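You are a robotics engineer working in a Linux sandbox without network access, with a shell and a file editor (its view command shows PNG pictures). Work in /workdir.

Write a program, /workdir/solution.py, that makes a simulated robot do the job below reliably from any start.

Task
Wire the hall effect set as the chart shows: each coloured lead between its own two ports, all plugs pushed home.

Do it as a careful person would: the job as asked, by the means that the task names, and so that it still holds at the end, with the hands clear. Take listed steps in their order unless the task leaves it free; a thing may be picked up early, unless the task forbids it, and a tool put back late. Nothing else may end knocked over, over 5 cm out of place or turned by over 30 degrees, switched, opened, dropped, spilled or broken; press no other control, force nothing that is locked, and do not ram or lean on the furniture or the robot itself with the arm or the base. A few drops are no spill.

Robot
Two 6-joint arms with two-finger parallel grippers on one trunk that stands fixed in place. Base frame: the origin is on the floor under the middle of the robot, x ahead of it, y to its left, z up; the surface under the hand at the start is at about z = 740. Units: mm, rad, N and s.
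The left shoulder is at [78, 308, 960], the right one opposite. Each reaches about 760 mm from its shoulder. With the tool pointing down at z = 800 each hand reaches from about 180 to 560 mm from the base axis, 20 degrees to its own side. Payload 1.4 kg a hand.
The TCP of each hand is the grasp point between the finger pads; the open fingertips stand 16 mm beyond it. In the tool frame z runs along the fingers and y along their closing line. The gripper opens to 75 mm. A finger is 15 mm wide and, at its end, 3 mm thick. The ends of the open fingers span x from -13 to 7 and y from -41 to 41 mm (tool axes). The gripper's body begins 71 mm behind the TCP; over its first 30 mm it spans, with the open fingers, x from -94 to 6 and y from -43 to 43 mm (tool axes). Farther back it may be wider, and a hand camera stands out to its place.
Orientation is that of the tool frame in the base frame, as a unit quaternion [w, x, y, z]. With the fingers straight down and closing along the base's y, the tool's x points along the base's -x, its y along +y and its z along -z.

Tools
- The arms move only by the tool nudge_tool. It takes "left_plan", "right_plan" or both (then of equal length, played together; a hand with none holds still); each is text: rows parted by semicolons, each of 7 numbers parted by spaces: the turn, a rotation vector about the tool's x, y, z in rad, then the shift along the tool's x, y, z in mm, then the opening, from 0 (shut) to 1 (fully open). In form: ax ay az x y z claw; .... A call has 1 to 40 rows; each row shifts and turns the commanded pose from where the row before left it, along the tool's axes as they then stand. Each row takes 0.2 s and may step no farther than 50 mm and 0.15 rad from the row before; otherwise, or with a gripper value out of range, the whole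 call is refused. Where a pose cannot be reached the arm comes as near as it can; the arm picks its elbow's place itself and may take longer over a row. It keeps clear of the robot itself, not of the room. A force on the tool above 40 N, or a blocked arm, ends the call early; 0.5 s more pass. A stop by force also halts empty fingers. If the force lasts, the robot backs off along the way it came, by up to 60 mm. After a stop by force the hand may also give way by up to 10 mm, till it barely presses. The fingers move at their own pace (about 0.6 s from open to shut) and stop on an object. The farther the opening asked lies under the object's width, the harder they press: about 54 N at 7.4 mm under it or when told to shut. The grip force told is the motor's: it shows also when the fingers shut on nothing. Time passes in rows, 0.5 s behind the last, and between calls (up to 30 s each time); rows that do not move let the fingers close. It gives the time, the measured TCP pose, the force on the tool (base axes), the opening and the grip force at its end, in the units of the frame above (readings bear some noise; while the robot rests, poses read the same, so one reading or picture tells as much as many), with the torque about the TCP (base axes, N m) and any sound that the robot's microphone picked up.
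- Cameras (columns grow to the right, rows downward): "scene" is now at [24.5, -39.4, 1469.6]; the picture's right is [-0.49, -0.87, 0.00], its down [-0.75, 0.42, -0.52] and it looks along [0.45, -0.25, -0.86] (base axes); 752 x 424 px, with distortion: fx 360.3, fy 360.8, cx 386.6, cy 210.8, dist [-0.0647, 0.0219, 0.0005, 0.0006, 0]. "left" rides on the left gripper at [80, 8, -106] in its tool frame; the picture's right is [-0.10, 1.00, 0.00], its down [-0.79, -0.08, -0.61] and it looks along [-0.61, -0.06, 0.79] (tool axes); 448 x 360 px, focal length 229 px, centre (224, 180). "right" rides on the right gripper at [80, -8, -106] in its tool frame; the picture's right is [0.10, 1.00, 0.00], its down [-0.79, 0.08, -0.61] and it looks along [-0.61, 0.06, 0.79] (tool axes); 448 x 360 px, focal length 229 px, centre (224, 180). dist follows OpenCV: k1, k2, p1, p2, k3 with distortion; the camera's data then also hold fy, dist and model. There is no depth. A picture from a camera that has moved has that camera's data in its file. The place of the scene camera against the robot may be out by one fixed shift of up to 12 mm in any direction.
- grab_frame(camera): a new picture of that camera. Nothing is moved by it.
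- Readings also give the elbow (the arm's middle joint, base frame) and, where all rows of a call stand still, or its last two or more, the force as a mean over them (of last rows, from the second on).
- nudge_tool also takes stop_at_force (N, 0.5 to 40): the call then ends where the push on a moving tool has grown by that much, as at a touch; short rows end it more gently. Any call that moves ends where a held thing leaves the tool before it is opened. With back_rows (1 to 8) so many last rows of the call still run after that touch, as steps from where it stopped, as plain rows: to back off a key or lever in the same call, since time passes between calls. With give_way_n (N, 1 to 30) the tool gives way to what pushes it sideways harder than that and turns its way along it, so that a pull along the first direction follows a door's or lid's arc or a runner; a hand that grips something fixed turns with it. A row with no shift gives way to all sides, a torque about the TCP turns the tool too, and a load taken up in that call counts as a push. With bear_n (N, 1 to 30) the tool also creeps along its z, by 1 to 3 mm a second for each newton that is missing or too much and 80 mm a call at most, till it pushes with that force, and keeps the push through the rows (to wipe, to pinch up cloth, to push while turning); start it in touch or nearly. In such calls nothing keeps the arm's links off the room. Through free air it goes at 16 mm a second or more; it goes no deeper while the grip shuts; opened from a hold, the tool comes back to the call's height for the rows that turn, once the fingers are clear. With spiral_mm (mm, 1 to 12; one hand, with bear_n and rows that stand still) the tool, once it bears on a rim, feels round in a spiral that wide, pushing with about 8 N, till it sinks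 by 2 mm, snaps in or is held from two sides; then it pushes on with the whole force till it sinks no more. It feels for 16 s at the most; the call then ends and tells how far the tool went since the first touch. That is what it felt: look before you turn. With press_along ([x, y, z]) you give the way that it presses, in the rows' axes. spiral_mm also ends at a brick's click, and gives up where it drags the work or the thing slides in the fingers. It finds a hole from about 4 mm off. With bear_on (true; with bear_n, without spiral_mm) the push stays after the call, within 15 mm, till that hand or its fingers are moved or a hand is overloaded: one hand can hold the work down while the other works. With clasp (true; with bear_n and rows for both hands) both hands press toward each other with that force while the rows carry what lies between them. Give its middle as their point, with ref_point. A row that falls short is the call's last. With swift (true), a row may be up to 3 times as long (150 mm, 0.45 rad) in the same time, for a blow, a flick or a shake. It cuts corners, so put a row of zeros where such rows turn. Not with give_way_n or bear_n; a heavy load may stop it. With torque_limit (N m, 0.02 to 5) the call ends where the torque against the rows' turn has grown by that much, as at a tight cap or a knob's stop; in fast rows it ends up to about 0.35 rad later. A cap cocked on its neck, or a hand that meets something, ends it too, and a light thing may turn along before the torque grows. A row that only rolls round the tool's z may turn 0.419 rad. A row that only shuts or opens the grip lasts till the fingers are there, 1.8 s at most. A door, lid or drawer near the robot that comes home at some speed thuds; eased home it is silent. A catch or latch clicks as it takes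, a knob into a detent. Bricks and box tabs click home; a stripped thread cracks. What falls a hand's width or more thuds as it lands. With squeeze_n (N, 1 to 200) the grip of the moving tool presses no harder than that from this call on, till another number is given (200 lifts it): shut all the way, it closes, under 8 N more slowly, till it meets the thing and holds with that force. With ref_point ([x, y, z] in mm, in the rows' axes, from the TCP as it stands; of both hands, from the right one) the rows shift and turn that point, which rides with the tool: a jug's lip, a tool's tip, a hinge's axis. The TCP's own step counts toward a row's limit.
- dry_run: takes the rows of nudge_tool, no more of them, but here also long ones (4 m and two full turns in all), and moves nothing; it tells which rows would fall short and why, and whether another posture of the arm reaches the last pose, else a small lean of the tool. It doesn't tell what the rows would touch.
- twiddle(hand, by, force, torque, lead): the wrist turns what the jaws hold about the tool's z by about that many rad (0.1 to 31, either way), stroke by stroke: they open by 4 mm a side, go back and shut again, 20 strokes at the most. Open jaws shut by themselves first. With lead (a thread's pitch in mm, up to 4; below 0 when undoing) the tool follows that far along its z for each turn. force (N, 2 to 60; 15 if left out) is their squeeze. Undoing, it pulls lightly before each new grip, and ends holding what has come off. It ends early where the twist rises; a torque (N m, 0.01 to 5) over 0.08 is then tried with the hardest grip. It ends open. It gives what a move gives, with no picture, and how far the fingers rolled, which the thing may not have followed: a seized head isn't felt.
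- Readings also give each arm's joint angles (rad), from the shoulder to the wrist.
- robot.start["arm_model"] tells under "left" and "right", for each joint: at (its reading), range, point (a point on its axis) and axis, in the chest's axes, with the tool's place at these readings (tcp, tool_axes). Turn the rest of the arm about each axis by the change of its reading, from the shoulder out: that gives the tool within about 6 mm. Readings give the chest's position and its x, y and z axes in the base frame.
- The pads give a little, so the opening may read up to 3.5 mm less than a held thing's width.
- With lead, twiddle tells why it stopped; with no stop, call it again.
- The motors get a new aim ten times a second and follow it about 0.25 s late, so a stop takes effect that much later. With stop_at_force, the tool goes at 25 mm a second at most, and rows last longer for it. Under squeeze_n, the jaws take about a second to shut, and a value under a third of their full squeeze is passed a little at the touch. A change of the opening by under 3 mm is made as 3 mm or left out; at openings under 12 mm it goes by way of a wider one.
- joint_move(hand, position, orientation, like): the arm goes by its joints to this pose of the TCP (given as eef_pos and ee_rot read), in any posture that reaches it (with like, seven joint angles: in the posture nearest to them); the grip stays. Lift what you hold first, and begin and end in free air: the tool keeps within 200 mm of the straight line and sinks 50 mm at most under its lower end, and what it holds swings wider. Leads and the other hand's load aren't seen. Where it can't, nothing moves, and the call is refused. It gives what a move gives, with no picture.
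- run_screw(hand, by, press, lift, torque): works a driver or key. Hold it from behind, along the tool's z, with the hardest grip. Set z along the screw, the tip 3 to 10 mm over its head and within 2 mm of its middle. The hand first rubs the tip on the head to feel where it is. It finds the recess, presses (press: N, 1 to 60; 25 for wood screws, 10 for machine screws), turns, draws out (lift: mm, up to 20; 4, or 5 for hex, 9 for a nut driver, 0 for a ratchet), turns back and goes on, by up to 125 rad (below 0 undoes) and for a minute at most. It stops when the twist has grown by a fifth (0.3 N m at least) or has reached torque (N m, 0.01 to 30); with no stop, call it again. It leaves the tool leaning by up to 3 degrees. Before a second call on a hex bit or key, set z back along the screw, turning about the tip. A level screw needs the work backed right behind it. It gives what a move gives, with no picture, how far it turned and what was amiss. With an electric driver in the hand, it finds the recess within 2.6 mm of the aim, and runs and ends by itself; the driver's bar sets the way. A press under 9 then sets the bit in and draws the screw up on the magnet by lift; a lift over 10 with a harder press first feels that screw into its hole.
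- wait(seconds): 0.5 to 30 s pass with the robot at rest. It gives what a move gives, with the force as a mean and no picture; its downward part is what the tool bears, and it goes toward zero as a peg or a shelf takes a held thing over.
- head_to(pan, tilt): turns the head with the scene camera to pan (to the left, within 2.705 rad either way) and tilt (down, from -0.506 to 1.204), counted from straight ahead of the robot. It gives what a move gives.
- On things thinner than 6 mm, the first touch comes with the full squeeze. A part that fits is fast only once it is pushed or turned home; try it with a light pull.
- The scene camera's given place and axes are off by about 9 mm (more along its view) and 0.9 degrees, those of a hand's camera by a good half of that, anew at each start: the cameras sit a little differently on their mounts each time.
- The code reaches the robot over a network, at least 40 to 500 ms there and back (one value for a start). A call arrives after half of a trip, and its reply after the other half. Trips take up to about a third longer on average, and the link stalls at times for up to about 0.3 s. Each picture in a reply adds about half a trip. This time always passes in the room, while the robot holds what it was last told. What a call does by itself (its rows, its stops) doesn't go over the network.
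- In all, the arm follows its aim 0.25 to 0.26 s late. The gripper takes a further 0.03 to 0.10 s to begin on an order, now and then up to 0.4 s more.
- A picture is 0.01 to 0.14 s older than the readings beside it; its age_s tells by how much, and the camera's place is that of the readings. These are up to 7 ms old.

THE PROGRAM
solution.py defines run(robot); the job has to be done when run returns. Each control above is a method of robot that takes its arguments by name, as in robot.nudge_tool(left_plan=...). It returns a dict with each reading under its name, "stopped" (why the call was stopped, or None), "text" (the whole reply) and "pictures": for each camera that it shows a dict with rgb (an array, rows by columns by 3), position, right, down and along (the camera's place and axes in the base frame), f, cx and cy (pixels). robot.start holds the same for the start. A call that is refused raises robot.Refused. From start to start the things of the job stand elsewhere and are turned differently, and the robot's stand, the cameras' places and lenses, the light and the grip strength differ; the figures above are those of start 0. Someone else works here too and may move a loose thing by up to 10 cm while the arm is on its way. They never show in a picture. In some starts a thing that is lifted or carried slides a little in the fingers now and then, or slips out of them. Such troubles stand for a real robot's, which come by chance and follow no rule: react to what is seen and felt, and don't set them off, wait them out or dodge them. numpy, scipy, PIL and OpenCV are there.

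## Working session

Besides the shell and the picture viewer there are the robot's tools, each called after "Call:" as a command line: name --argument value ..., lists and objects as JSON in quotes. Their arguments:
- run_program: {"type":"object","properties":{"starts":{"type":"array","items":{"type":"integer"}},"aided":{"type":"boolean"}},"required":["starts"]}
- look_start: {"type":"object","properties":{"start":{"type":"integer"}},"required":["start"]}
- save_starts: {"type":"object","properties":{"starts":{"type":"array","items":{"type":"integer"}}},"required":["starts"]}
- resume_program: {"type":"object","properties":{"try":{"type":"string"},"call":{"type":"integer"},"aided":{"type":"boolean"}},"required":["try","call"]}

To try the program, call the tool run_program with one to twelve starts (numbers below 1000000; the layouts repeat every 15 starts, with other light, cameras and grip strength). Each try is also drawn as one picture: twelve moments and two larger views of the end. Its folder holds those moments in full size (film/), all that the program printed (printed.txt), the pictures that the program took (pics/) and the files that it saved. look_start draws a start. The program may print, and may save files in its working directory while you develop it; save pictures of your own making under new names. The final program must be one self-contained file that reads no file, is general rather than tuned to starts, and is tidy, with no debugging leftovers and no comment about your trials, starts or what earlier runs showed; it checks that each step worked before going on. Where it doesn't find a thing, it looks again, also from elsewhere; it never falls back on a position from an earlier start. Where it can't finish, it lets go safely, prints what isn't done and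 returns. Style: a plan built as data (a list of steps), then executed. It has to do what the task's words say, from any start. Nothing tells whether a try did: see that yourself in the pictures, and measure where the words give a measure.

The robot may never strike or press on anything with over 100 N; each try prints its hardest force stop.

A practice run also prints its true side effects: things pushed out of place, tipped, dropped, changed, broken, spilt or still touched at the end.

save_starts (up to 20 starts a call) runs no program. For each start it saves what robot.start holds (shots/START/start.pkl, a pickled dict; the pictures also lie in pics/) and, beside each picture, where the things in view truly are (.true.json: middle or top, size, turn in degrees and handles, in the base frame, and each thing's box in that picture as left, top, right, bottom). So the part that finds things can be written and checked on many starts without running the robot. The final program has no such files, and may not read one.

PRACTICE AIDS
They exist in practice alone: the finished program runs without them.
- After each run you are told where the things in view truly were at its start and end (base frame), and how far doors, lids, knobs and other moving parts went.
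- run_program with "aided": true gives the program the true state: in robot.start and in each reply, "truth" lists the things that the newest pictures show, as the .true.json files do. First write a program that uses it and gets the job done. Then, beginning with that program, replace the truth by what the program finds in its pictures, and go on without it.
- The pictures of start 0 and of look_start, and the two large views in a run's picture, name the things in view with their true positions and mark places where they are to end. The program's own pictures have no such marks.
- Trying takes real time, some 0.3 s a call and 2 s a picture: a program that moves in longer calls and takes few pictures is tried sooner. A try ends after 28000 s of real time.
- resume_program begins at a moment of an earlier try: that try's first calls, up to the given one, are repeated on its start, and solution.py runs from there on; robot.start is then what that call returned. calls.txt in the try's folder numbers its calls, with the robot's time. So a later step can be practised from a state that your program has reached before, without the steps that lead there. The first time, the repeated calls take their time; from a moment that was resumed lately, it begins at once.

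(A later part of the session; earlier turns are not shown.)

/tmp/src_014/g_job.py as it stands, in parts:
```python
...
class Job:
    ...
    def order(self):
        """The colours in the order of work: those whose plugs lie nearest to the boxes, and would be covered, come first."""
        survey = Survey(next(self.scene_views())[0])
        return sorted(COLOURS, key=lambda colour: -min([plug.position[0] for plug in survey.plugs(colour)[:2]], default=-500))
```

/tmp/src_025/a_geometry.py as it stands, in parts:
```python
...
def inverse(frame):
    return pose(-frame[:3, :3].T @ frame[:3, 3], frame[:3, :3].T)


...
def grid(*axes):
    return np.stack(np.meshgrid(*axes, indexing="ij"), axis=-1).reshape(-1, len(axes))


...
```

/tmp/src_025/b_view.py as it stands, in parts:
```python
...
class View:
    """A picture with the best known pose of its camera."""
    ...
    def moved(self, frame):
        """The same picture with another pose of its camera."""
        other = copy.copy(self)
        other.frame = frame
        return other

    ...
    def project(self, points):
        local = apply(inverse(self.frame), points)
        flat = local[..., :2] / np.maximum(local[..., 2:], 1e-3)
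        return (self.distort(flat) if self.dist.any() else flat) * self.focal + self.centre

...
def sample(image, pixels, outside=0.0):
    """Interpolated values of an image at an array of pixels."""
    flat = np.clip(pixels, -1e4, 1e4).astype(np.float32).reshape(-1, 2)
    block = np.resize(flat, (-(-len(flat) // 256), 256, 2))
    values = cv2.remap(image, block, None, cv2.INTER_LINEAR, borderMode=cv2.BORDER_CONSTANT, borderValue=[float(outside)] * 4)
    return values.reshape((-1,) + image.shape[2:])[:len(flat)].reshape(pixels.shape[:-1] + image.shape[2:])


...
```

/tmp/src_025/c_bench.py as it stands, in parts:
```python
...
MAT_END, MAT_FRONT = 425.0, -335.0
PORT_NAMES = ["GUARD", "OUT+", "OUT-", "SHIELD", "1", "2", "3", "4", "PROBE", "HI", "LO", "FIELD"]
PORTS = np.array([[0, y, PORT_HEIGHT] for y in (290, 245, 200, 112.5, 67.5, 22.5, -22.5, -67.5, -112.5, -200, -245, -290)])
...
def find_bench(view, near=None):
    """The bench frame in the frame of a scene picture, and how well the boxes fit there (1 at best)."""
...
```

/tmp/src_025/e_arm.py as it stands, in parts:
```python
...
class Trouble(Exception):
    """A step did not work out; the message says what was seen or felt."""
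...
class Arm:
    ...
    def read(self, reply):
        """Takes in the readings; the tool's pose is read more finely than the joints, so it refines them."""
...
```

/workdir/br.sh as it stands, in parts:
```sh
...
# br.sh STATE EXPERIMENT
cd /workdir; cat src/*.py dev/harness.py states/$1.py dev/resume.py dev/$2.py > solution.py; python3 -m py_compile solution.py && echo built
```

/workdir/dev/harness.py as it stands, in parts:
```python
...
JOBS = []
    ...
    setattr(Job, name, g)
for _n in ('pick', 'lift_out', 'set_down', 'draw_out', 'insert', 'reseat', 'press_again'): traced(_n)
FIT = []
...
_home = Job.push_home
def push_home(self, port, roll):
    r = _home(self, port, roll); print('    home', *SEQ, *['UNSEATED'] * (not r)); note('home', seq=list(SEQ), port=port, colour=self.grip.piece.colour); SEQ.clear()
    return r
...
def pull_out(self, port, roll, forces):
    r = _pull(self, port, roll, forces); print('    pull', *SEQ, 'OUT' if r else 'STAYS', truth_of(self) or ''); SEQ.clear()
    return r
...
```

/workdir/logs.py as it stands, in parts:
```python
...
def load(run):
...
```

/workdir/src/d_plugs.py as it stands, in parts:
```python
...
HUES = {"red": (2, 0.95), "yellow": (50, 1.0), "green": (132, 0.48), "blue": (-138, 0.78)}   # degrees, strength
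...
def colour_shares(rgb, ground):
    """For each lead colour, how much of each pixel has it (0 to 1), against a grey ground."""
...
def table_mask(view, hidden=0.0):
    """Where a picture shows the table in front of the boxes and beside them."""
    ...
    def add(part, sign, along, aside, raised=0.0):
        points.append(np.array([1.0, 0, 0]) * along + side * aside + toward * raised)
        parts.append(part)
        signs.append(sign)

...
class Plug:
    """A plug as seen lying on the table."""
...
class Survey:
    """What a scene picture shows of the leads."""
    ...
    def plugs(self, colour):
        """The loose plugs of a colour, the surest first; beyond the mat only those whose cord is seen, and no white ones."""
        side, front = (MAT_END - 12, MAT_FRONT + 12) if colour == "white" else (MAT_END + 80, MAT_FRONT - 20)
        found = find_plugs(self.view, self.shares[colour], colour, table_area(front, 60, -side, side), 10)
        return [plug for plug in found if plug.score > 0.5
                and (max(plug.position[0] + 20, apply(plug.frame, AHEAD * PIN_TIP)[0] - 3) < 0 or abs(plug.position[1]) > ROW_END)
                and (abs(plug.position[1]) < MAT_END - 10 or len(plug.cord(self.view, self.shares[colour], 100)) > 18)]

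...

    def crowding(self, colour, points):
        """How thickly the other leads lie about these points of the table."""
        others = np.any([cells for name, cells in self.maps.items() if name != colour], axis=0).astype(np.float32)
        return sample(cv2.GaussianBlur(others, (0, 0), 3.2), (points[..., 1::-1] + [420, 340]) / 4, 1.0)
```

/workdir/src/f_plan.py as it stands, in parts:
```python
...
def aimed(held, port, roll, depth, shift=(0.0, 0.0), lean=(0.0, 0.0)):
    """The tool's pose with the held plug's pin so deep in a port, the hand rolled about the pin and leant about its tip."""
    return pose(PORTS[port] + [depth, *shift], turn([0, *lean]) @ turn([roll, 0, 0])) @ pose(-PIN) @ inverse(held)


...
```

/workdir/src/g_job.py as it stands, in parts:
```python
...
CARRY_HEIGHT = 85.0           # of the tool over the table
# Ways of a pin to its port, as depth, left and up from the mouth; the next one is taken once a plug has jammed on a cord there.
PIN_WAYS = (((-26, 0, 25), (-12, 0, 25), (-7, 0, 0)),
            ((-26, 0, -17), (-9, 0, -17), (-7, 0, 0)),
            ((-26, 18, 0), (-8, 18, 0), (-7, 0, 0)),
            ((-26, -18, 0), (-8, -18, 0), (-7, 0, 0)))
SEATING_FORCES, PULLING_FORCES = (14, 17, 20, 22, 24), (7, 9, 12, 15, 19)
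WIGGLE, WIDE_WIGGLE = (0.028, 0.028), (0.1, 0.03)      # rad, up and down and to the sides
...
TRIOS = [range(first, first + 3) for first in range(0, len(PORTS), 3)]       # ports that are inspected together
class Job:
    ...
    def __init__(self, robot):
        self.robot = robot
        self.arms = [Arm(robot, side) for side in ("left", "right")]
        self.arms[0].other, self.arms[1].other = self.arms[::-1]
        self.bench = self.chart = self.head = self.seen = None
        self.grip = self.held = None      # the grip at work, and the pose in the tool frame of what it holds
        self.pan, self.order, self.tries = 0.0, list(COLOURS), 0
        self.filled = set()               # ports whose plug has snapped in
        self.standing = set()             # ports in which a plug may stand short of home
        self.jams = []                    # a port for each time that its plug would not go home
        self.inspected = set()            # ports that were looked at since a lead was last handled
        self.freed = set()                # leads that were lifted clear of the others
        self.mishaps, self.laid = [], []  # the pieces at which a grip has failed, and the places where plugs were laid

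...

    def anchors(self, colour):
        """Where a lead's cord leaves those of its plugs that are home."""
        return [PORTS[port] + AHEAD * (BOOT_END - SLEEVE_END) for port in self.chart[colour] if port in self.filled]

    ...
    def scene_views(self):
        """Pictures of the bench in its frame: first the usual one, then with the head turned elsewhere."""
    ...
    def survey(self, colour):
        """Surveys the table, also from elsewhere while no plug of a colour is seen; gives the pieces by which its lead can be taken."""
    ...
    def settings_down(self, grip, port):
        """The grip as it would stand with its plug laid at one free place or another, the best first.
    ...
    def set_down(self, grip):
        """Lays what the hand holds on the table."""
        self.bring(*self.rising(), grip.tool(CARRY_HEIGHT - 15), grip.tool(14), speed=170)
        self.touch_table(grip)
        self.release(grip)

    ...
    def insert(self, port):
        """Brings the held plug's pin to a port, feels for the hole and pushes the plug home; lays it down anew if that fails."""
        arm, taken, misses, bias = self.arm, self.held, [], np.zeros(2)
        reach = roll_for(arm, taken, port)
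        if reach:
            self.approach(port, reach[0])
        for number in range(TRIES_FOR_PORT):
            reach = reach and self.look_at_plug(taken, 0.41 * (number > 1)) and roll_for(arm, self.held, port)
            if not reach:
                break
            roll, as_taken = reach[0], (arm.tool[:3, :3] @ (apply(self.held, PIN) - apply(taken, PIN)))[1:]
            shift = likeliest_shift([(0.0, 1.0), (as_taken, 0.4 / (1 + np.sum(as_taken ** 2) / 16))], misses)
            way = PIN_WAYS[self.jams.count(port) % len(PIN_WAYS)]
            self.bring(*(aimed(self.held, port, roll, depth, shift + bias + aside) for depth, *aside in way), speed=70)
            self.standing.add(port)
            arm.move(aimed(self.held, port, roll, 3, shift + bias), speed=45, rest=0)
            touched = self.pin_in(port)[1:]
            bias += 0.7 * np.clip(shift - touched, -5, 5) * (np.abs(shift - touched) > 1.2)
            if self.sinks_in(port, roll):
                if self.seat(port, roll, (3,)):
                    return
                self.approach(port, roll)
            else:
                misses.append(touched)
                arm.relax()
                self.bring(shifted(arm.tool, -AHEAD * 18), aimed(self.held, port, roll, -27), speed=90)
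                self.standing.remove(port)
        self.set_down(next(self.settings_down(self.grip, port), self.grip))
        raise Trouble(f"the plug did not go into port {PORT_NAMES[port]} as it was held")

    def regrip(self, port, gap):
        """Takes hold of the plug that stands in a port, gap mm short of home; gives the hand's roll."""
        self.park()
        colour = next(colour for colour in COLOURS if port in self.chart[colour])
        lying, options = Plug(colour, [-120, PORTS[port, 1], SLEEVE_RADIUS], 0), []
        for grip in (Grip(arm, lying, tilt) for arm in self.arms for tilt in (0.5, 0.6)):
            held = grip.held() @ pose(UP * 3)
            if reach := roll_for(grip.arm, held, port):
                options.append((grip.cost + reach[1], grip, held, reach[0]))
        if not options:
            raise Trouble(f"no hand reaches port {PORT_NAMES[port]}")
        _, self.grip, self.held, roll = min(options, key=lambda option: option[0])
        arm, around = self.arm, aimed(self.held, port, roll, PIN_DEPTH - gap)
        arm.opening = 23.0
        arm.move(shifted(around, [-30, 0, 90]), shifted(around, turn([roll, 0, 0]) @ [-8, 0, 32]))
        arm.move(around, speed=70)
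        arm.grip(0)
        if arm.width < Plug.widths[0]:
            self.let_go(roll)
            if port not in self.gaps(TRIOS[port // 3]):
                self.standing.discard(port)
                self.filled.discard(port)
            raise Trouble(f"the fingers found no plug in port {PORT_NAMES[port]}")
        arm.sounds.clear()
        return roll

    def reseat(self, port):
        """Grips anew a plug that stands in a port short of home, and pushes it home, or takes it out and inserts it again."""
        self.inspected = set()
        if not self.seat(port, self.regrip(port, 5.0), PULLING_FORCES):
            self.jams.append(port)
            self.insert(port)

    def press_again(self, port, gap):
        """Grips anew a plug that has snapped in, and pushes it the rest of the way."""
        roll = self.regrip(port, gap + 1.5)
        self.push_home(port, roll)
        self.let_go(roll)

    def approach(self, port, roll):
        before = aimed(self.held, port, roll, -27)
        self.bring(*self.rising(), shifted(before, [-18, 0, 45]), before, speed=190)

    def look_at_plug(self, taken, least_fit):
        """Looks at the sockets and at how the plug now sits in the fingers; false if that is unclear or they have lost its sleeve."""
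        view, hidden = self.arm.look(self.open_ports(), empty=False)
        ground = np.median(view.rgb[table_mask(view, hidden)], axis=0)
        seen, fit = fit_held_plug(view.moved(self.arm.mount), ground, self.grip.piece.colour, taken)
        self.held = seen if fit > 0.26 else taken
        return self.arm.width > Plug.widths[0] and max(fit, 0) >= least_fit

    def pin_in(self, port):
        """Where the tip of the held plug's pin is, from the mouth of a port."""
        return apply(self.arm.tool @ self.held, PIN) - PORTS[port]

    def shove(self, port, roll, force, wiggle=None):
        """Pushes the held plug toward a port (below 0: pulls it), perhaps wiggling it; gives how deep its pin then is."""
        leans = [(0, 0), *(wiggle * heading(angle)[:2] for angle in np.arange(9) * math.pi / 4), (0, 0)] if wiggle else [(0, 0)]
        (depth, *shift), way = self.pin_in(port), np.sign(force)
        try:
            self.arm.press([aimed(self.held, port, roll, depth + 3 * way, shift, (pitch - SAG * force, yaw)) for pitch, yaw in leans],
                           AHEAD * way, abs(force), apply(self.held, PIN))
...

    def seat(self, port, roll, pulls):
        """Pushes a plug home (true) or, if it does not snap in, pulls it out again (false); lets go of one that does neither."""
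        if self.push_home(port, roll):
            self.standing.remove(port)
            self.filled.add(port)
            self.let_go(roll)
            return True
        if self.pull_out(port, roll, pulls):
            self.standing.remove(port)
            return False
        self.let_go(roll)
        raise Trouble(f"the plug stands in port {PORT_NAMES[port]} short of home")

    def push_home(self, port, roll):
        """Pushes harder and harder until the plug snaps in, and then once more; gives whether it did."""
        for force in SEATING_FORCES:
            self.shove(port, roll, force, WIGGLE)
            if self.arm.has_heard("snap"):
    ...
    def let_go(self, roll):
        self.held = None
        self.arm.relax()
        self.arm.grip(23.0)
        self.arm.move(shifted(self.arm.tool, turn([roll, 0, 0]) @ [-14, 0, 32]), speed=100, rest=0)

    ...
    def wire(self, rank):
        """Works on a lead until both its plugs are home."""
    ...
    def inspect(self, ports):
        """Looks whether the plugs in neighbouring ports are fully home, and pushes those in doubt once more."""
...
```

View /workdir/v/a.png

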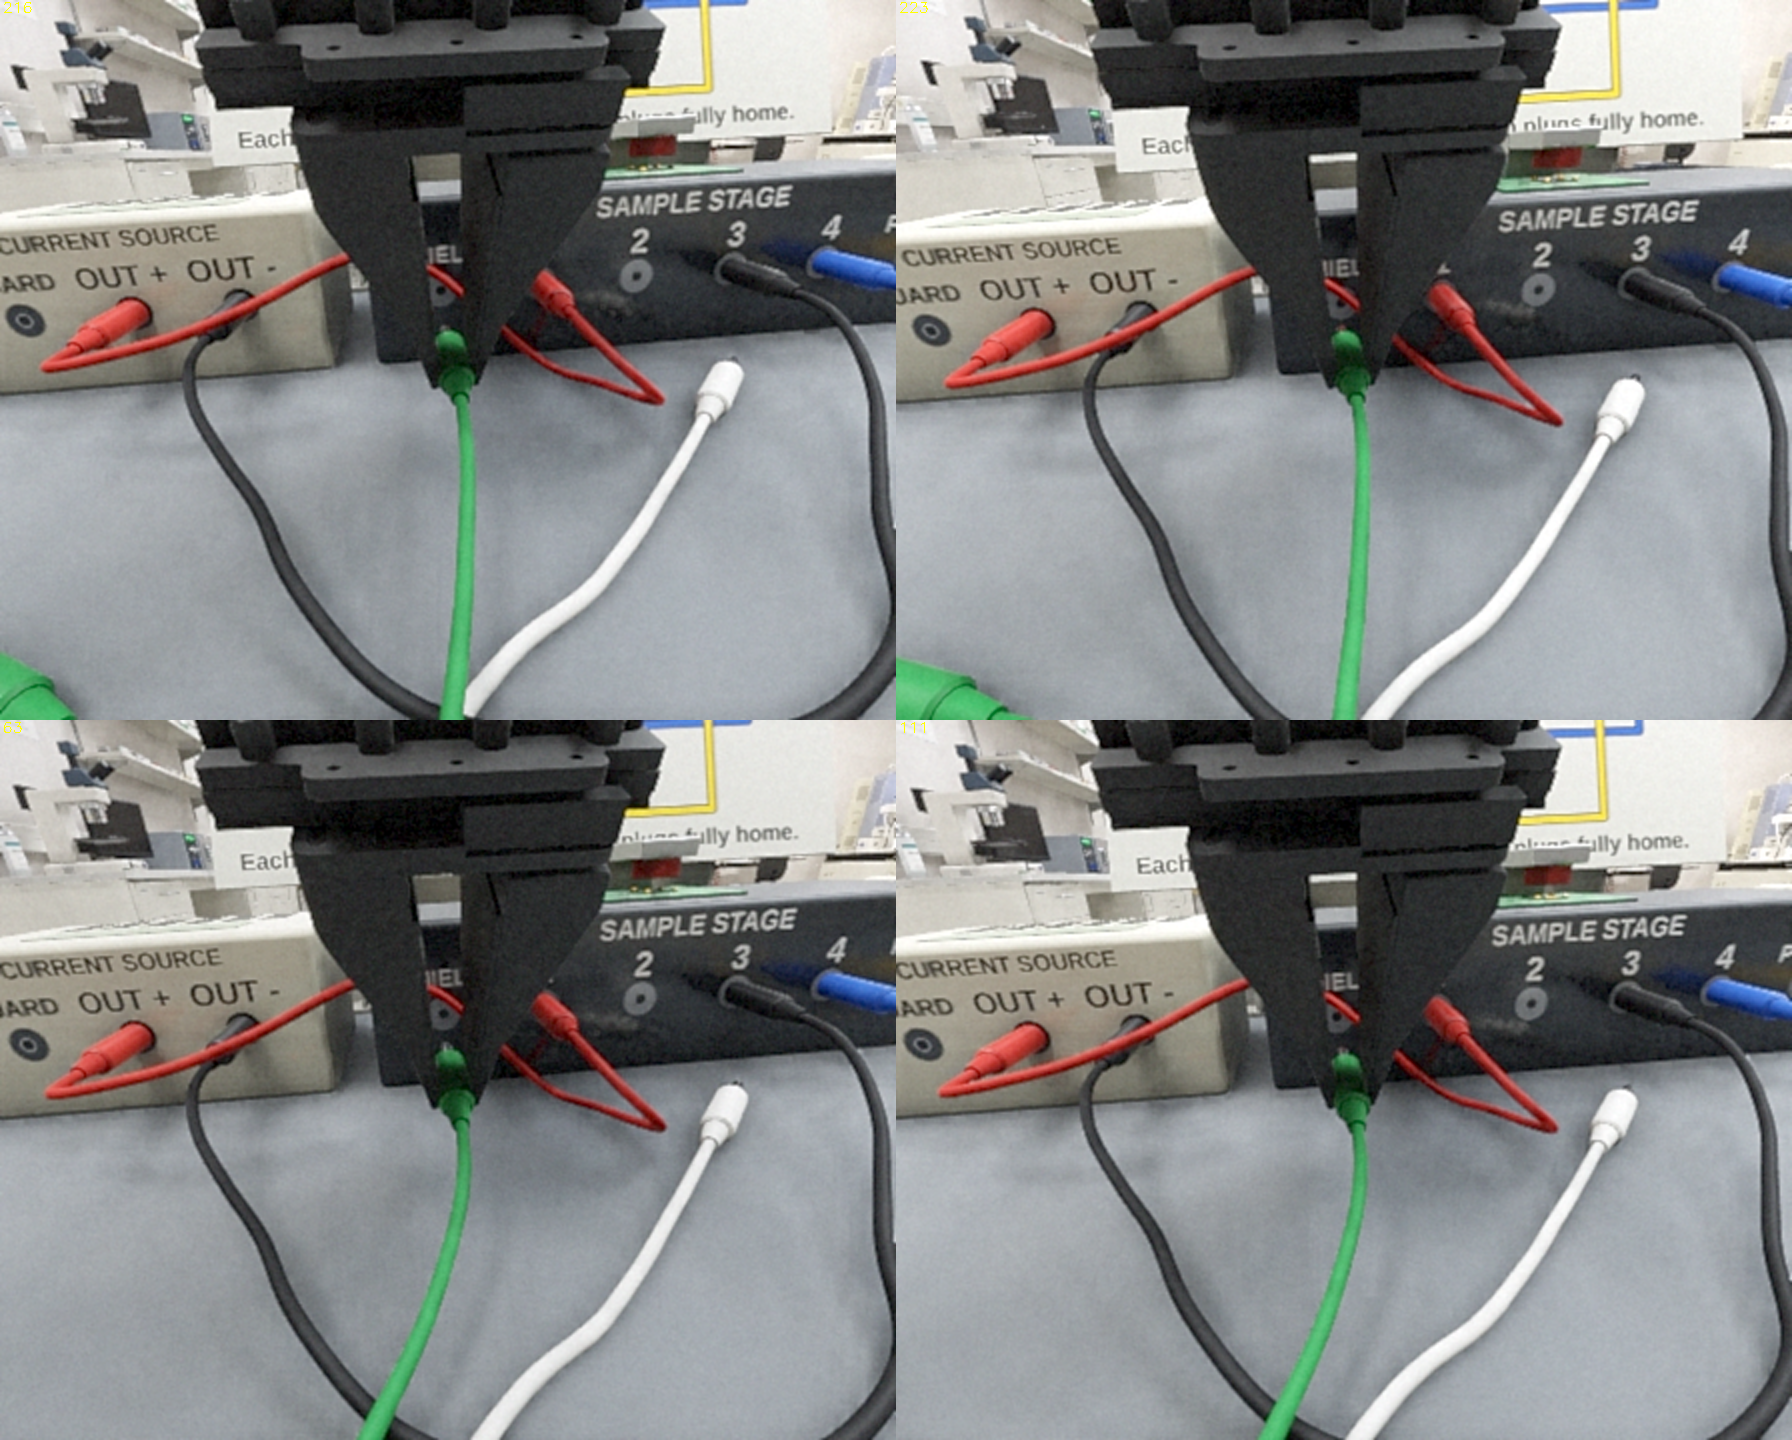

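```bash
cd /workdir && grep -h "    pull -7" runs/025_start50/printed.txt | cut -c1-200; grep -h "    pull -7" runs/02[1-5]_start*/printed.txt | grep -v "^    pull -7:[0-9.]* -9:[0-9.]* -12:-[0-9.]* OUT $" | cut -c1-150 | tail -12; grep -n -A14 "stands 1" runs/025_start50/printed.txt | head -40 | cut -c1-200
```

```text
    pull -7:8.6(-3) -9:-63.3(22) OUT ([467.0, -96.0, 748.0], -84.0, 78)
    pull -7:10.3(-3) -9:-60.5(24) OUT ([467.0, -98.0, 748.0], -85.0, 78)
    pull -7:7.8(-3) -9:-63.7(23) OUT ([466.0, -97.0, 748.0], -85.0, 79)
    pull -7:14.4 -9:-57.0 OUT ([415.0, 154.0, 749.0], 97.0, 76)
    pull -7:-46.6 OUT ([478.0, -304.0, 749.0], -92.0, 77)
    pull -7:10.5 -9:-56.3 OUT 
    pull -7:10.8 -9:-56.6 OUT 
    pull -7:8.6(-3) -9:-63.3(22) OUT ([467.0, -96.0, 748.0], -84.0, 78)
    pull -7:10.3(-3) -9:-60.5(24) OUT ([467.0, -98.0, 748.0], -85.0, 78)
    pull -7:7.8(-3) -9:-63.7(23) OUT ([466.0, -97.0, 748.0], -85.0, 79)
85:The plug in port 2 stands 1.9 mm short of home.
86-    gaps #509 3 -0.05 4 0.05 PROBE 1.09
87-[950 #509] press_again 8
88-    home 14:16.5(0) 17:16.6(0) 20:16.4(0) 22:16.4(0) 24:16.3(0) UNSEATED
89-    gaps #533 3 -0.19 4 -0.19 PROBE 0.39
90-    gaps #543 HI -0.07 LO -0.10 FIELD 0.08
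91-[1015 #543] reseat 5
92-    home 14:11.3(0) 17:10.9(0) 20:11.2(0) 22:10.8(0) 24:10.8(0) UNSEATED
93-    560 heard: pop
94-    pull -7:8.6(-3) -9:-63.3(22) OUT ([467.0, -96.0, 748.0], -84.0, 78)
95-[1059 #561] insert 5
96-    try 2 #564 fit 0.53 pitch 1 pin [-0.2  0.4  1.7] sock 0 roll 0.0 touch [-4.1 -2.1 -3.5] ([527.0, -89.0, 770.0], -91.0, 90) 3:-4.8(-16) 11:-5.2(-16) miss
97-    try 2 #571 fit 0.52 pitch 1 pin [-0.2  0.4  1.7] sock 0 roll 0.0 touch [-4.   0.4 -2.2] ([527.0, -87.0, 771.0], -91.0, 90) 3:-4.7(-16) 11:-5.2(-16) miss
98-    try 2 #578 fit 0.52 pitch 1 pin [-0.2  0.4  1.7] sock 0 roll 0.0 touch [-1.2  0.6  2.3] ([530.0, -87.0, 776.0], -91.0, 91) 3:-1.2(-12) 11:4.3(-6) IN
99-    home 14:11.1!(0) 17:10.4!(0)
--
109:The plug in port 2 stands 1.6 mm short of home.
110-    gaps #657 3 -0.29 4 -0.18 PROBE 0.48
111-    gaps #667 HI -0.07 LO 0.02 FIELD 0.11
112-[1265 #667] reseat 5
113-    home 14:12.5(0) 17:12.4(0) 20:12.7(0) 22:12.3(0) 24:12.3(0) UNSEATED
114-    684 heard: pop
115-    pull -7:10.3(-3) -9:-60.5(24) OUT ([467.0, -98.0, 748.0], -85.0, 78)
116-[1309 #685] insert 5
117-    try 2 #688 fit 0.54 pitch 2 pin [0.1 0.7 1.2] sock 0 roll 0.0 touch [-2.3 -0.1 -2.7] ([527.0, -88.0, 772.0], -91.0, 89) 3:-2.7(-16) 11:-3.1(-16) miss
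118-    try 2 #695 fit 0.53 pitch 1 pin [-0.5  0.4  1.3] sock 0 roll 0.0 touch [0.2 0.4 2. ] ([530.0, -87.0, 776.0], -91.0, 91) 3:0.7(-12) 11:6.2(-6) IN
119-    home 14:12.4!(0) 17:11.6!(0)
120-    gaps #712 GUARD -0.13 OUT+ 0.66 OUT- 1.12
121-[1352 #712] press_again 2
122-    home 14:12.8(0) 17:12.3(0) 20:11.7(0) 22:12.6(0) 24:12.1(0) UNSEATED
123-    gaps #736 GUARD -0.30 OUT+ 0.30 OUT- 0.95
--
128:The plug in port 2 stands 1.9 mm short of home.
129-    gaps #777 3 -0.24 4 -0.19 PROBE 0.45
130-    gaps #787 HI -0.19 LO 0.04 FIELD 0.21
131-[1509 #787] reseat 5
132-    home 14:10.5(0) 17:10.3(0) 20:10.4(0) 22:10.3(0) 24:10.4(0) UNSEATED
133-    804 heard: pop
134-    pull -7:7.8(-3) -9:-63.7(23) OUT ([466.0, -97.0, 748.0], -85.0, 79)
135-[1553 #805] insert 5
```

```bash
cd /workdir && python3 - <<'EOF'
def sub(path, old, new, count=1):
    s=open(path).read(); assert s.count(old)>=1, (path, old); assert count==0 or s.count(old)==count, (path, old, s.count(old))
    open(path,'w').write(s.replace(old,new))
g='src/g_job.py'
s=open(g).read()
a,b=s.index("# Ways of a pin"),s.index("SEATING_FORCES, PULLING")
s=s[:a]+'''PIN_WAYS = (((-26, 25), (-12, 25), (-7, 0)),           # depth and height of a pin that goes over any cord in front of its port,
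            ((-26, -17), (-9, -17), (-7, 0)))          # and of one that goes under it
'''+s[b:]
a,b=s.index("    def reseat("),s.index("    def press_again(")
s=s[:a]+'''    def reseat(self, port):
        """Grips anew a plug that stands in a port short of home, and pushes it home.

        One that jams is taken out and inserted the other way round the cord that it has pinched. If it jams again,
        it is laid down, and that cord's lead is unplugged to be wired later.
        """
        self.inspected = set()
        if self.seat(port, self.regrip(port, 5.0), PULLING_FORCES):
            return
        self.jams.append(port)
        if self.jams.count(port) % len(PIN_WAYS):
            self.insert(port)
        else:
            self.lay_aside(port)
            self.clear(port)

    def clear(self, port):
        """Unplugs the nearer end of the lead whose cord most likely lies across a port."""
        self.survey(self.colour_of(port))
        signs = self.seen.in_front_of(port)
        suspects = [(abs(PORTS[other, 1] - PORTS[port, 1]) / 200 - signs[colour] + 0.6 * self.unplugged.count(colour), other)
                    for colour in COLOURS if port not in self.chart[colour] for other in self.filled.intersection(self.chart[colour])]
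        for _, other in sorted(suspects)[:1]:
            self.unplugged.append(self.colour_of(other))
            roll = self.regrip(other, 1.5)
            self.filled.remove(other)
            self.standing.add(other)
            self.take_out(other, roll, PULLING_FORCES)
            self.lay_aside(other)

    def lay_aside(self, port):
        """Lays the held plug down where it can be taken to its port again."""
        self.set_down(next(self.settings_down(self.grip, port), self.grip))

'''+s[b:]
a,b=s.index("    def seat("),s.index("    def push_home(")
s=s[:a]+'''    def seat(self, port, roll, pulls):
        """Pushes a plug home and lets go of it (true) or, if it does not snap in, takes it out again (false)."""
        if not self.push_home(port, roll):
            self.take_out(port, roll, pulls)
            return False
        self.standing.remove(port)
        self.filled.add(port)
        self.let_go(roll)
        return True

    def take_out(self, port, roll, pulls):
        if not self.pull_out(port, roll, pulls):
            self.let_go(roll)
            raise Trouble(f"the plug stands in port {PORT_NAMES[port]} short of home")
        self.standing.remove(port)

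'''+s[b:]
open(g,'w').write(s)
sub(g,"aimed(self.held, port, roll, depth, shift + bias + aside) for depth, *aside in way)","aimed(self.held, port, roll, depth, shift + bias + [0, over]) for depth, over in way)")
sub(g,'''        self.set_down(next(self.settings_down(self.grip, port), self.grip))
        raise Trouble(f"the plug did not''','''        self.lay_aside(port)
        raise Trouble(f"the plug did not''')
sub(g,'''        colour = next(colour for colour in COLOURS if port in self.chart[colour])
        lying, options = Plug(colour, [''','''        lying, options = Plug(self.colour_of(port), [''')
sub(g,'''    def anchors(self, colour):''','''    def colour_of(self, port):
        return next(colour for colour in COLOURS if port in self.chart[colour])

    def anchors(self, colour):''')
sub(g,'''        self.jams = []                    # a port for each time that its plug would not go home
''','''        self.jams, self.unplugged = [], []  # the ports in which a plug has jammed, and the leads taken out of their way
''')
sub('src/d_plugs.py','''    def crowding(self''','''    def in_front_of(self, port):
        """How much each colour stands out right in front of a port; black and white do not show against the boxes, and get a guess."""
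        steps = np.arange(-12, 13.0)
        rgb = sample(self.view.rgb, self.view.project(PORTS[port] + grid([-3], steps, steps)))
        shares = colour_shares(rgb, np.median(self.view.rgb[table_mask(self.view)], axis=0) + 0 * rgb)
        return {colour: share.max() - np.median(share) if colour in HUES else 0.3 for colour, share in shares.items()}

    def crowding(self''')
sub('dev/harness.py',"'reseat', 'press_again')","'reseat', 'press_again', 'clear')")
EOF
cat > dev/x3.py <<'EOF'
def experiment(job):
    job.filled, job.standing, job.jams, job.tries, job.unplugged = set(job.filled), set(job.standing), [3], 0, []
    JOBS.append(job)
    job.survey('green')
    job.wire(job.order.index('green'))
    print(job.filled, job.jams, job.unplugged)
    job.wire(job.order.index('red'))
    print(job.filled, job.jams, job.unplugged)
    job.inspect(TRIOS[1])
    for v, _ in itertools.islice(job.scene_views(), 1): pass
EOF
./br.sh 025_40_244 x3; python3 - <<'EOF'
import os; os.chdir('/workdir')
from lib import *
for run,call in (('025_start40',211),('025_start41',400),('025_start48',300),('025_start44',250)):
    st,LOG=load('runs/'+run)
    l=[l for l in LOG if l['kind']=='pic' and l['cam']=='scene' and l['call']<=call][-1]
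    v=View(l['pic']); bench,fit=find_bench(v); S=Survey(v.moved(inverse(bench)@v.frame))
    print(run,*[f"{PORT_NAMES[p]}:"+','.join(f'{c[0]}{x:.2f}' for c,x in S.in_front_of(p).items() if c in HUES and x>0.08) for p in range(12)])
EOF
```

```text
built
025_start40 GUARD: OUT+:r0.84,y0.12 OUT-:y0.09 SHIELD:r0.78 1:r0.77 2: 3: 4:b0.82 PROBE: HI: LO:b1.00 FIELD:
025_start41 GUARD: OUT+:r0.80,y0.09 OUT-: SHIELD: 1:r0.81 2:y0.78 3: 4:b0.89 PROBE:y0.12 HI:y0.80 LO:y0.09,b1.00 FIELD:
025_start48 GUARD:r0.31,y0.25,g0.63 OUT+:r0.30 OUT-:r0.18 SHIELD:r0.08,g0.70 1:r0.49 2:r0.19,y0.75 3: 4:r0.11 PROBE:r0.14 HI:r0.26,y0.71 LO:r0.13 FIELD:r0.17
025_start44 GUARD:y0.09 OUT+: OUT-: SHIELD: 1: 2:y0.82 3: 4: PROBE: HI: LO: FIELD:
```

Call:
resume_program --try "025_start40" --call 244 --aided true

```text
start 40: the program ran to its end; ended at 827 s after 209 calls; force stops 0; side effects: none; picture: runs/027_start40/film.png
truly, at the start (base frame, mm): blue lead middle [351.0, 282.0, 743.0]; blue plug middle [472.0, 290.0, 745.0], turned -106.0 degrees; blue plug middle [448.0, 209.0, 745.0], turned -106.0 degrees; red lead middle [325.0, 125.0, 743.0]; red plug middle [438.0, 172.0, 745.0], turned -88.0 degrees; red plug middle [441.0, 87.0, 745.0], turned -88.0 degrees; white lead middle [250.0, -80.0, 743.0]; white plug middle [372.0, -83.0, 745.0], turned -113.0 degrees; white plug middle [340.0, -163.0, 745.0], turned -112.0 degrees; black lead middle [332.0, -53.0, 743.0]; black plug middle [447.0, -12.0, 745.0], turned -91.0 degrees; black plug middle [445.0, -97.0, 745.0], turned -90.0 degrees; yellow lead middle [276.0, -269.0, 743.0]; yellow plug middle [396.0, -292.0, 745.0], turned -121.0 degrees; yellow plug middle [351.0, -364.0, 745.0], turned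 -121.0 degrees; green lead middle [319.0, -498.0, 743.0]
truly, at the end (base frame, mm): blue lead middle [407.0, -265.0, 761.0]; blue plug middle [493.0, -355.0, 776.0], turned -90.0 degrees; blue plug middle [493.0, -178.0, 776.0], turned -90.0 degrees; red lead middle [422.0, 12.0, 770.0]; red plug middle [493.0, 135.0, 776.0], turned -90.0 degrees; red plug middle [493.0, -43.0, 776.0], turned -90.0 degrees; white lead middle [330.0, -41.0, 742.0]; white plug middle [449.0, -98.0, 746.0], turned -131.0 degrees; white plug middle [340.0, -170.0, 746.0], turned -155.0 degrees; black lead middle [395.0, -15.0, 760.0]; black plug middle [493.0, 90.0, 776.0], turned -90.0 degrees; black plug middle [493.0, -133.0, 776.0], turned -90.0 degrees; yellow lead middle [274.0, -271.0, 743.0]; yellow plug middle [395.0, -293.0, 746.0], turned -118.0 degrees; yellow plug middle [351.0, -364.0, 745.0], turned -121.0 degrees; green lead middle [401.0, 92.0, 773.0]
12:10.6(-2) -15:-92.9(-9) OUT ([384.0, -34.0, 751.0], 108.0, 71)
[509 #37] set_down left red plug at -113, -45, turned 0 tilt 0.5 back False cost 0.0
[524 #46] pick left green plug at -146, 264, turned 59 tilt 0.5 back False cost 1.5
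[537 #53] insert 0
    try GUARD #56 fit 0.52 pitch -0 pin [-0.1 -0.2 -0.4] sock 1 roll 0.0 touch [-1.3 -0.2 -1.4]  3:-1.6 11:-1.6 miss
    try GUARD #63 fit 0.52 pitch -0 pin [-0.1 -0.2 -0.1] sock 1 roll 0.0 touch [0.3 0.4 1.2]  3:1.6 11:7.6 IN
    home 14:13.6! 17:12.9!
[572 #76] pick left green plug at -89, 217, turned -69 tilt 0.5 back False cost 1.1
[587 #83] insert 3
    try SHIELD #86 fit 0.58 pitch -3 pin [ 0.5 -0.1 -0.4] sock 1 roll 0.0 touch [2.3 0.2 2.4]  3:2.3 11:3.9 13W:9.5 IN
    home 14:9.6 17:10.4 20:14.4! 22:14.2!
{0, 1, 2, 3, 6, 7, 10} [3, 3] ['red']
[628 #105] pick left red plug at -110, 5, turned -42 tilt 0.5 back False cost 0.8
red lead: the red plug at -105, 4, turned -42 lies too close to another cord
[639 #110] pick left red plug at -110, 5, turned -42 tilt 0.5 back False cost 5.8
red lead: the red plug at -105, 4, turned -41 lies too close to another cord
[650 #115] pick left red plug at -110, 5, turned -42 tilt 0.5 back False cost 10.8
    held risk 10.7 width 10.1
[664 #122] insert 4
red lead: the hand is held back by 39 mm
[667 #124] set_down left red plug at -105, 4, turned -42 tilt 0.5 back False cost 10.8
[682 #134] pick left red plug at -136, 38, turned 145 tilt 0.5 back True cost 7.6
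red lead: the red plug at -136, 38, turned 145 is not there
[693 #140] pick right red cord at -76, 59, turned -146 tilt 0.25 back True cost 12.0 lead 125 plug [-169.   -5.]
    held risk 0.6 width 2.0
[706 #147] draw_out right red cord at -214, 169, turned -26 tilt 0.25 back True cost 12.0 lead 125 plug [-113.  120.]
[725 #155] pick right red plug at -145, 134, turned -85 tilt 0.5 back True cost 3.8
[741 #162] set_down right red plug at -128, -30, turned -57 tilt 0.5 back True cost 3.8
[756 #171] pick left red plug at -123, -19, turned -91 tilt 0.5 back False cost 1.0
[772 #178] insert 4
    try 1 #181 fit 0.46 pitch -1 pin [-0.7 -1.3 -0. ] sock 1 roll 0.0 touch [-0.8  1.3 -3. ] ([477.0, -43.0, 772.0], -87.0, 90) 3:-1.3(-16) 11:-1.3(-16) miss
    try 1 #188 fit 0.43 pitch 0 pin [-0.7 -0.7  0.4] sock 1 roll 0.0 touch [ 0.2 -0.1  0.4] ([478.0, -43.0, 776.0], -87.0, 89) 3:-0.1(-15) 11:8.2(-6) IN
    home 14:10.1(-4) 17:14.1!(0) 20:14.3!(0)
{0, 1, 2, 3, 4, 6, 7, 10} [3, 3] ['red']
    gaps #207 SHIELD -0.20 1 0.20 2 ?
```

```bash
cd /workdir && python3 - <<'EOF'
def sub(path, old, new, count=1):
    s=open(path).read(); assert s.count(old)>=1, (path, old); assert count==0 or s.count(old)==count, (path, old, s.count(old))
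    open(path,'w').write(s.replace(old,new))
sub('src/d_plugs.py','''beyond the mat only those whose cord is seen, and no white ones."""
        side, front = (MAT_END - 12, MAT_FRONT + 12) if colour == "white" else (MAT_END + 80, MAT_FRONT - 20)
''','''beyond the mat only bright ones whose cord is seen."""
        side, front = (MAT_END + 80, MAT_FRONT - 20) if colour in HUES else (MAT_END - 12, MAT_FRONT + 12)
''')
sub('src/g_job.py',"(7, 9, 12, 15, 19)","(7, 9, 12, 15, 18, 21)")
EOF
grep -h "pick.* black plug" runs/02[35]_*/printed.txt | awk '{print $8,$9}' | tr -d ',' | awk '{if($1<a)a=$1; if($2<b&&$2>-490)b=$2; if($2>c)c=$2} END{print a,b,c}'; ./b.sh m1; rm -rf /tmp/src_028; cp -r src /tmp/src_028
```

```text
-147 -213 174
built
```

Call:
run_program --starts '[52,53,54,55,56,57,58,59,60,61,62,63]' --aided true

```text
start 52: the program ran to its end; ended at 1066 s after 630 calls; force stops 0; side effects: none; picture: runs/028_start52/film.png
truly, at the start (base frame, mm): blue lead middle [279.0, 204.0, 742.0]; blue plug middle [399.0, 251.0, 745.0], turned -81.0 degrees; blue plug middle [388.0, 168.0, 745.0], turned -89.0 degrees; red lead middle [281.0, 96.0, 743.0]; red plug middle [398.0, 115.0, 745.0], turned -101.0 degrees; red plug middle [389.0, 35.0, 745.0], turned -101.0 degrees; white lead middle [327.0, -113.0, 743.0]; white plug middle [400.0, -14.0, 745.0], turned -58.0 degrees; white plug middle [446.0, -88.0, 745.0], turned -57.0 degrees; black lead middle [316.0, -195.0, 743.0]; black plug middle [430.0, -159.0, 745.0], turned -94.0 degrees; black plug middle [430.0, -235.0, 745.0], turned -90.0 degrees; yellow lead middle [387.0, -378.0, 743.0]; yellow plug middle [461.0, -281.0, 745.0], turned -58.0 degrees; yellow plug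 middle [507.0, -353.0, 745.0], turned -58.0 degrees; green lead middle [382.0, -553.0, 743.0]
truly, at the end (base frame, mm): blue lead middle [471.0, -276.0, 775.0]; blue plug middle [543.0, -178.0, 776.0], turned -90.0 degrees; blue plug middle [543.0, -355.0, 776.0], turned -91.0 degrees; red lead middle [440.0, 37.0, 769.0]; red plug middle [543.0, 135.0, 776.0], turned 90.0 degrees; red plug middle [543.0, -43.0, 776.0], turned -90.0 degrees; white lead middle [455.0, -329.0, 766.0]; white plug middle [543.0, -400.0, 776.0], turned 91.0 degrees; white plug middle [543.0, -223.0, 776.0], turned -90.0 degrees; black lead middle [444.0, -20.0, 765.0]; black plug middle [543.0, -133.0, 776.0], turned 90.0 degrees; black plug middle [543.0, 90.0, 776.0], turned 90.0 degrees; yellow lead middle [444.0, -201.0, 755.0]; yellow plug middle [543.0, -88.0, 776.0], turned -90.0 degrees; yellow plug middle [543.0, -310.0, 776.0], turned -90.0 degrees; green lead middle [504.0, 132.0, 774.0]
                                                                                                                                                                                                                                                                                                                                                                                                                                                                                                                                                                                                                                                                                                                                                                                                                                                                                                                                                                                                                                                                                                                                                                                                                                                                                                                                                                                                                                                     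                                                                                                                                                                                                                                                                                                                                                                                                                                                                                                                                                                                                                                                                                                                                                                                                                                                                                                                                                                                                                                                                                                                
FILLED 12 time 1065 calls 630

start 53: the program ran to its end; ended at 980 s after 542 calls; force stops 0; side effects: none; picture: runs/028_start53/film.png
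truly, at the start (base frame, mm): blue lead middle [336.0, 244.0, 744.0]; blue plug middle [427.0, 331.0, 745.0], turned -65.0 degrees; blue plug middle [455.0, 248.0, 746.0], turned -64.0 degrees; red lead middle [386.0, 180.0, 743.0]; red plug middle [508.0, 211.0, 745.0], turned -94.0 degrees; red plug middle [492.0, 128.0, 745.0], turned -95.0 degrees; white lead middle [354.0, 108.0, 743.0]; white plug middle [471.0, 74.0, 745.0], turned -125.0 degrees; white plug middle [422.0, 6.0, 745.0], turned -126.0 degrees; black lead middle [379.0, -113.0, 743.0]; black plug middle [492.0, -65.0, 745.0], turned -87.0 degrees; black plug middle [496.0, -150.0, 745.0], turned -87.0 degrees; yellow lead middle [261.0, -199.0, 743.0]; yellow plug middle [372.0, -146.0, 746.0], turned -86.0 degrees; yellow plug middle [378.0, -235.0, 745.0], turned -86.0 degrees; green lead middle [319.0, -302.0, 743.0]
truly, at the end (base frame, mm): blue lead middle [437.0, -217.0, 756.0]; blue plug middle [543.0, -128.0, 776.0], turned -90.0 degrees; blue plug middle [543.0, -305.0, 776.0], turned -90.0 degrees; red lead middle [436.0, 97.0, 757.0]; red plug middle [543.0, 185.0, 776.0], turned -90.0 degrees; red plug middle [543.0, 7.0, 776.0], turned -90.0 degrees; white lead middle [438.0, -259.0, 760.0]; white plug middle [543.0, -350.0, 776.0], turned 89.0 degrees; white plug middle [543.0, -173.0, 776.0], turned 90.0 degrees; black lead middle [443.0, 31.0, 762.0]; black plug middle [543.0, 140.0, 776.0], turned -90.0 degrees; black plug middle [543.0, -83.0, 776.0], turned -90.0 degrees; yellow lead middle [443.0, -149.0, 761.0]; yellow plug middle [543.0, -38.0, 775.0], turned -90.0 degrees; yellow plug middle [543.0, -260.0, 776.0], turned -90.0 degrees; green lead middle [471.0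, 161.0, 779.0]
                                                                                                                                                                                                                                                                                                                                                                                                                                                                                                                                                                                                                                                                                                                                                                                                                                                                                                                                                                                                                                                                                                                                                                                                                                                                                                                                                                                                                                                                                                                                                                                                                                                                                                                                                                                                                                                                                                                                                                                                                                                                                                                                                                                                                                                                                                                                                                                                                                                                                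                                                                                      
FILLED 12 time 980 calls 542

start 54: the program ran to its end; ended at 823 s after 499 calls; force stops 2, the hardest at 40 N; side effects: none; picture: runs/028_start54/film.png
truly, at the start (base frame, mm): blue lead middle [322.0, 158.0, 743.0]; blue plug middle [443.0, 170.0, 745.0], turned -105.0 degrees; blue plug middle [422.0, 88.0, 745.0], turned -105.0 degrees; red lead middle [327.0, 26.0, 743.0]; red plug middle [445.0, 35.0, 745.0], turned -106.0 degrees; red plug middle [427.0, -51.0, 745.0], turned -108.0 degrees; white lead middle [374.0, -60.0, 743.0]; white plug middle [483.0, -8.0, 745.0], turned -90.0 degrees; white plug middle [492.0, -93.0, 745.0], turned -86.0 degrees; black lead middle [307.0, -151.0, 743.0]; black plug middle [428.0, -139.0, 745.0], turned -105.0 degrees; black plug middle [406.0, -222.0, 745.0], turned -105.0 degrees; yellow lead middle [259.0, -248.0, 743.0]; yellow plug middle [362.0, -181.0, 746.0], turned -77.0 degrees; yellow plug middle [380.0, -264.0, 745.0], turned -77.0 degrees; green lead middle [308.0, -372.0, 743.0]
truly, at the end (base frame, mm): blue lead middle [437.0, -260.0, 762.0]; blue plug middle [543.0, -355.0, 776.0], turned -90.0 degrees; blue plug middle [543.0, -178.0, 776.0], turned 90.0 degrees; red lead middle [437.0, 45.0, 756.0]; red plug middle [543.0, 135.0, 776.0], turned -90.0 degrees; red plug middle [543.0, -43.0, 776.0], turned -90.0 degrees; white lead middle [438.0, -318.0, 760.0]; white plug middle [543.0, -400.0, 776.0], turned 90.0 degrees; white plug middle [543.0, -223.0, 776.0], turned -90.0 degrees; black lead middle [442.0, -20.0, 759.0]; black plug middle [543.0, 90.0, 776.0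], turned -90.0 degrees; black plug middle [543.0, -133.0, 776.0], turned -90.0 degrees; yellow lead middle [443.0, -198.0, 760.0]; yellow plug middle [543.0, -88.0, 776.0], turned -90.0 degrees; yellow plug middle [543.0, -310.0, 776.0], turned -89.0 degrees; green lead middle [437.0, 86.0, 757.0]
                                                                                                                                                                                                                                                                                                                                                                                                                                                                                                                                                                                                                                                                                                                                                                                                                                                                                                                                                                                                                                                                                                                                                                                                                                                                                                                                                                                                                                                                                                                                                                                                                                                                                                                                                                                                                                                                                                                                                                                                                                                                                                                                                                                    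                                                                                                                                                                                                                                                                                                                                                                                  
FILLED 12 time 823 calls 499

start 55: the program ran to its end; ended at 920 s after 471 calls; force stops 1, the hardest at 40 N; side effects: none; picture: runs/028_start55/film.png
truly, at the start (base frame, mm): blue lead middle [351.0, 282.0, 743.0]; blue plug middle [472.0, 290.0, 745.0], turned -106.0 degrees; blue plug middle [448.0, 209.0, 745.0], turned -106.0 degrees; red lead middle [325.0, 125.0, 743.0]; red plug middle [438.0, 172.0, 745.0], turned -88.0 degrees; red plug middle [441.0, 87.0, 745.0], turned -88.0 degrees; white lead middle [250.0, -80.0, 743.0]; white plug middle [372.0, -83.0, 745.0], turned -113.0 degrees; white plug middle [340.0, -163.0, 745.0], turned -112.0 degrees; black lead middle [332.0, -53.0, 743.0]; black plug middle [447.0, -12.0, 745.0], turned -91.0 degrees; black plug middle [445.0, -97.0, 745.0], turned -90.0 degrees; yellow lead middle [276.0, -269.0, 743.0]; yellow plug middle [396.0, -292.0, 745.0], turned -121.0 degrees; yellow plug middle [351.0, -364.0, 745.0], turned -121.0 degrees; green lead middle [319.0, -498.0, 743.0]
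truly, at the end (base frame, mm): blue lead middle [408.0, -268.0, 759.0]; blue plug middle [493.0, -355.0, 776.0], turned -90.0 degrees; blue plug middle [493.0, -178.0, 776.0], turned -90.0 degrees; red lead middle [387.0, 52.0, 756.0]; red plug middle [493.0, 135.0, 776.0], turned -90.0 degrees; red plug middle [493.0, -43.0, 776.0], turned -90.0 degrees; white lead middle [406.0, -315.0, 763.0]; white plug middle [493.0, -400.0, 776.0], turned -91.0 degrees; white plug middle [493.0, -223.0, 776.0], turned -90.0 degrees; black lead middle [393.0, -21.0, 756.0]; black plug middle [493.0, 90.0, 776.0], turned -90.0 degrees; black plug middle [493.0, -133.0, 776.0], turned -90.0 degrees; yellow lead middle [393.0, -200.0, 758.0]; yellow plug middle [493.0, -88.0, 776.0], turned -90.0 degrees; yellow plug middle [493.0, -310.0, 776.0], turned -90.0 degrees; green lead middle [408.0, 94.0, 763.0]
                                                                                                                                                                                                                                                                                                                                                                                                                                                                                                                                                                                                                                                                                                                                                                                                                                                                                                                                                                                                                                                                                                                                                                                                                                                                                                                                                                                                                                                                                                                                                 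                                                                                                                                                                                                                                                                                                                                                                                                                                                                                                                                                                                                                                                                                                                                                                                                                                                                                                                                                                                                                     
FILLED 12 time 919 calls 471

start 56: the program ran to its end; ended at 878 s after 452 calls; force stops 0; side effects: none; picture: runs/028_start56/film.png
truly, at the start (base frame, mm): blue lead middle [261.0, 218.0, 742.0]; blue plug middle [379.0, 248.0, 745.0], turned -96.0 degrees; blue plug middle [370.0, 164.0, 745.0], turned -96.0 degrees; red lead middle [378.0, 43.0, 743.0]; red plug middle [500.0, 43.0, 745.0], turned -110.0 degrees; red plug middle [470.0, -37.0, 745.0], turned -110.0 degrees; white lead middle [387.0, -146.0, 743.0]; white plug middle [494.0, -87.0, 745.0], turned -81.0 degrees; white plug middle [507.0, -171.0, 745.0], turned -81.0 degrees; black lead middle [311.0, -117.0, 744.0]; black plug middle [431.0, -140.0, 746.0], turned -122.0 degrees; black plug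 middle [387.0, -213.0, 746.0], turned -121.0 degrees; yellow lead middle [369.0, -258.0, 745.0]; yellow plug middle [486.0, -233.0, 745.0], turned -98.0 degrees; yellow plug middle [475.0, -317.0, 745.0], turned -98.0 degrees; green lead middle [252.0, -354.0, 742.0]
truly, at the end (base frame, mm): blue lead middle [437.0, -266.0, 760.0]; blue plug middle [543.0, -178.0, 776.0], turned -90.0 degrees; blue plug middle [543.0, -355.0, 776.0], turned -90.0 degrees; red lead middle [436.0, 47.0, 757.0]; red plug middle [543.0, 135.0, 776.0], turned -90.0 degrees; red plug middle [543.0, -43.0, 776.0], turned -90.0 degrees; white lead middle [438.0, -299.0, 758.0]; white plug middle [543.0, -223.0, 776.0], turned -90.0 degrees; white plug middle [543.0, -400.0, 776.0], turned -90.0 degrees; black lead middle [442.0, -21.0, 758.0]; black plug middle [543.0, 89.0, 776.0], turned -89.0 degrees; black plug middle [543.0, -133.0, 776.0], turned -90.0 degrees; yellow lead middle [447.0, -191.0, 757.0]; yellow plug middle [543.0, -310.0, 776.0], turned -90.0 degrees; yellow plug middle [543.0, -88.0, 776.0], turned 90.0 degrees; green lead middle [437.0, 96.0, 765.0]
                                                                                                                                                                                                                                                                                                                                                                                                                                                                                                                                                                                                                                                                                                                                                                                                                                                                                                                                                                                                                                                                                                                                                                                                                                                                     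                                                                                                                                                                                                                                                                                                                                                                                                                                                                                                                                                                                                                                                                                                                                                                                                                                                                                                                                                                                                                                                                                                                                                                                                                                                                                                 
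FILLED 12 time 878 calls 452

start 57: the program ran to its end; ended at 1814 s after 937 calls; force stops 0; side effects: none; picture: runs/028_start57/film.png
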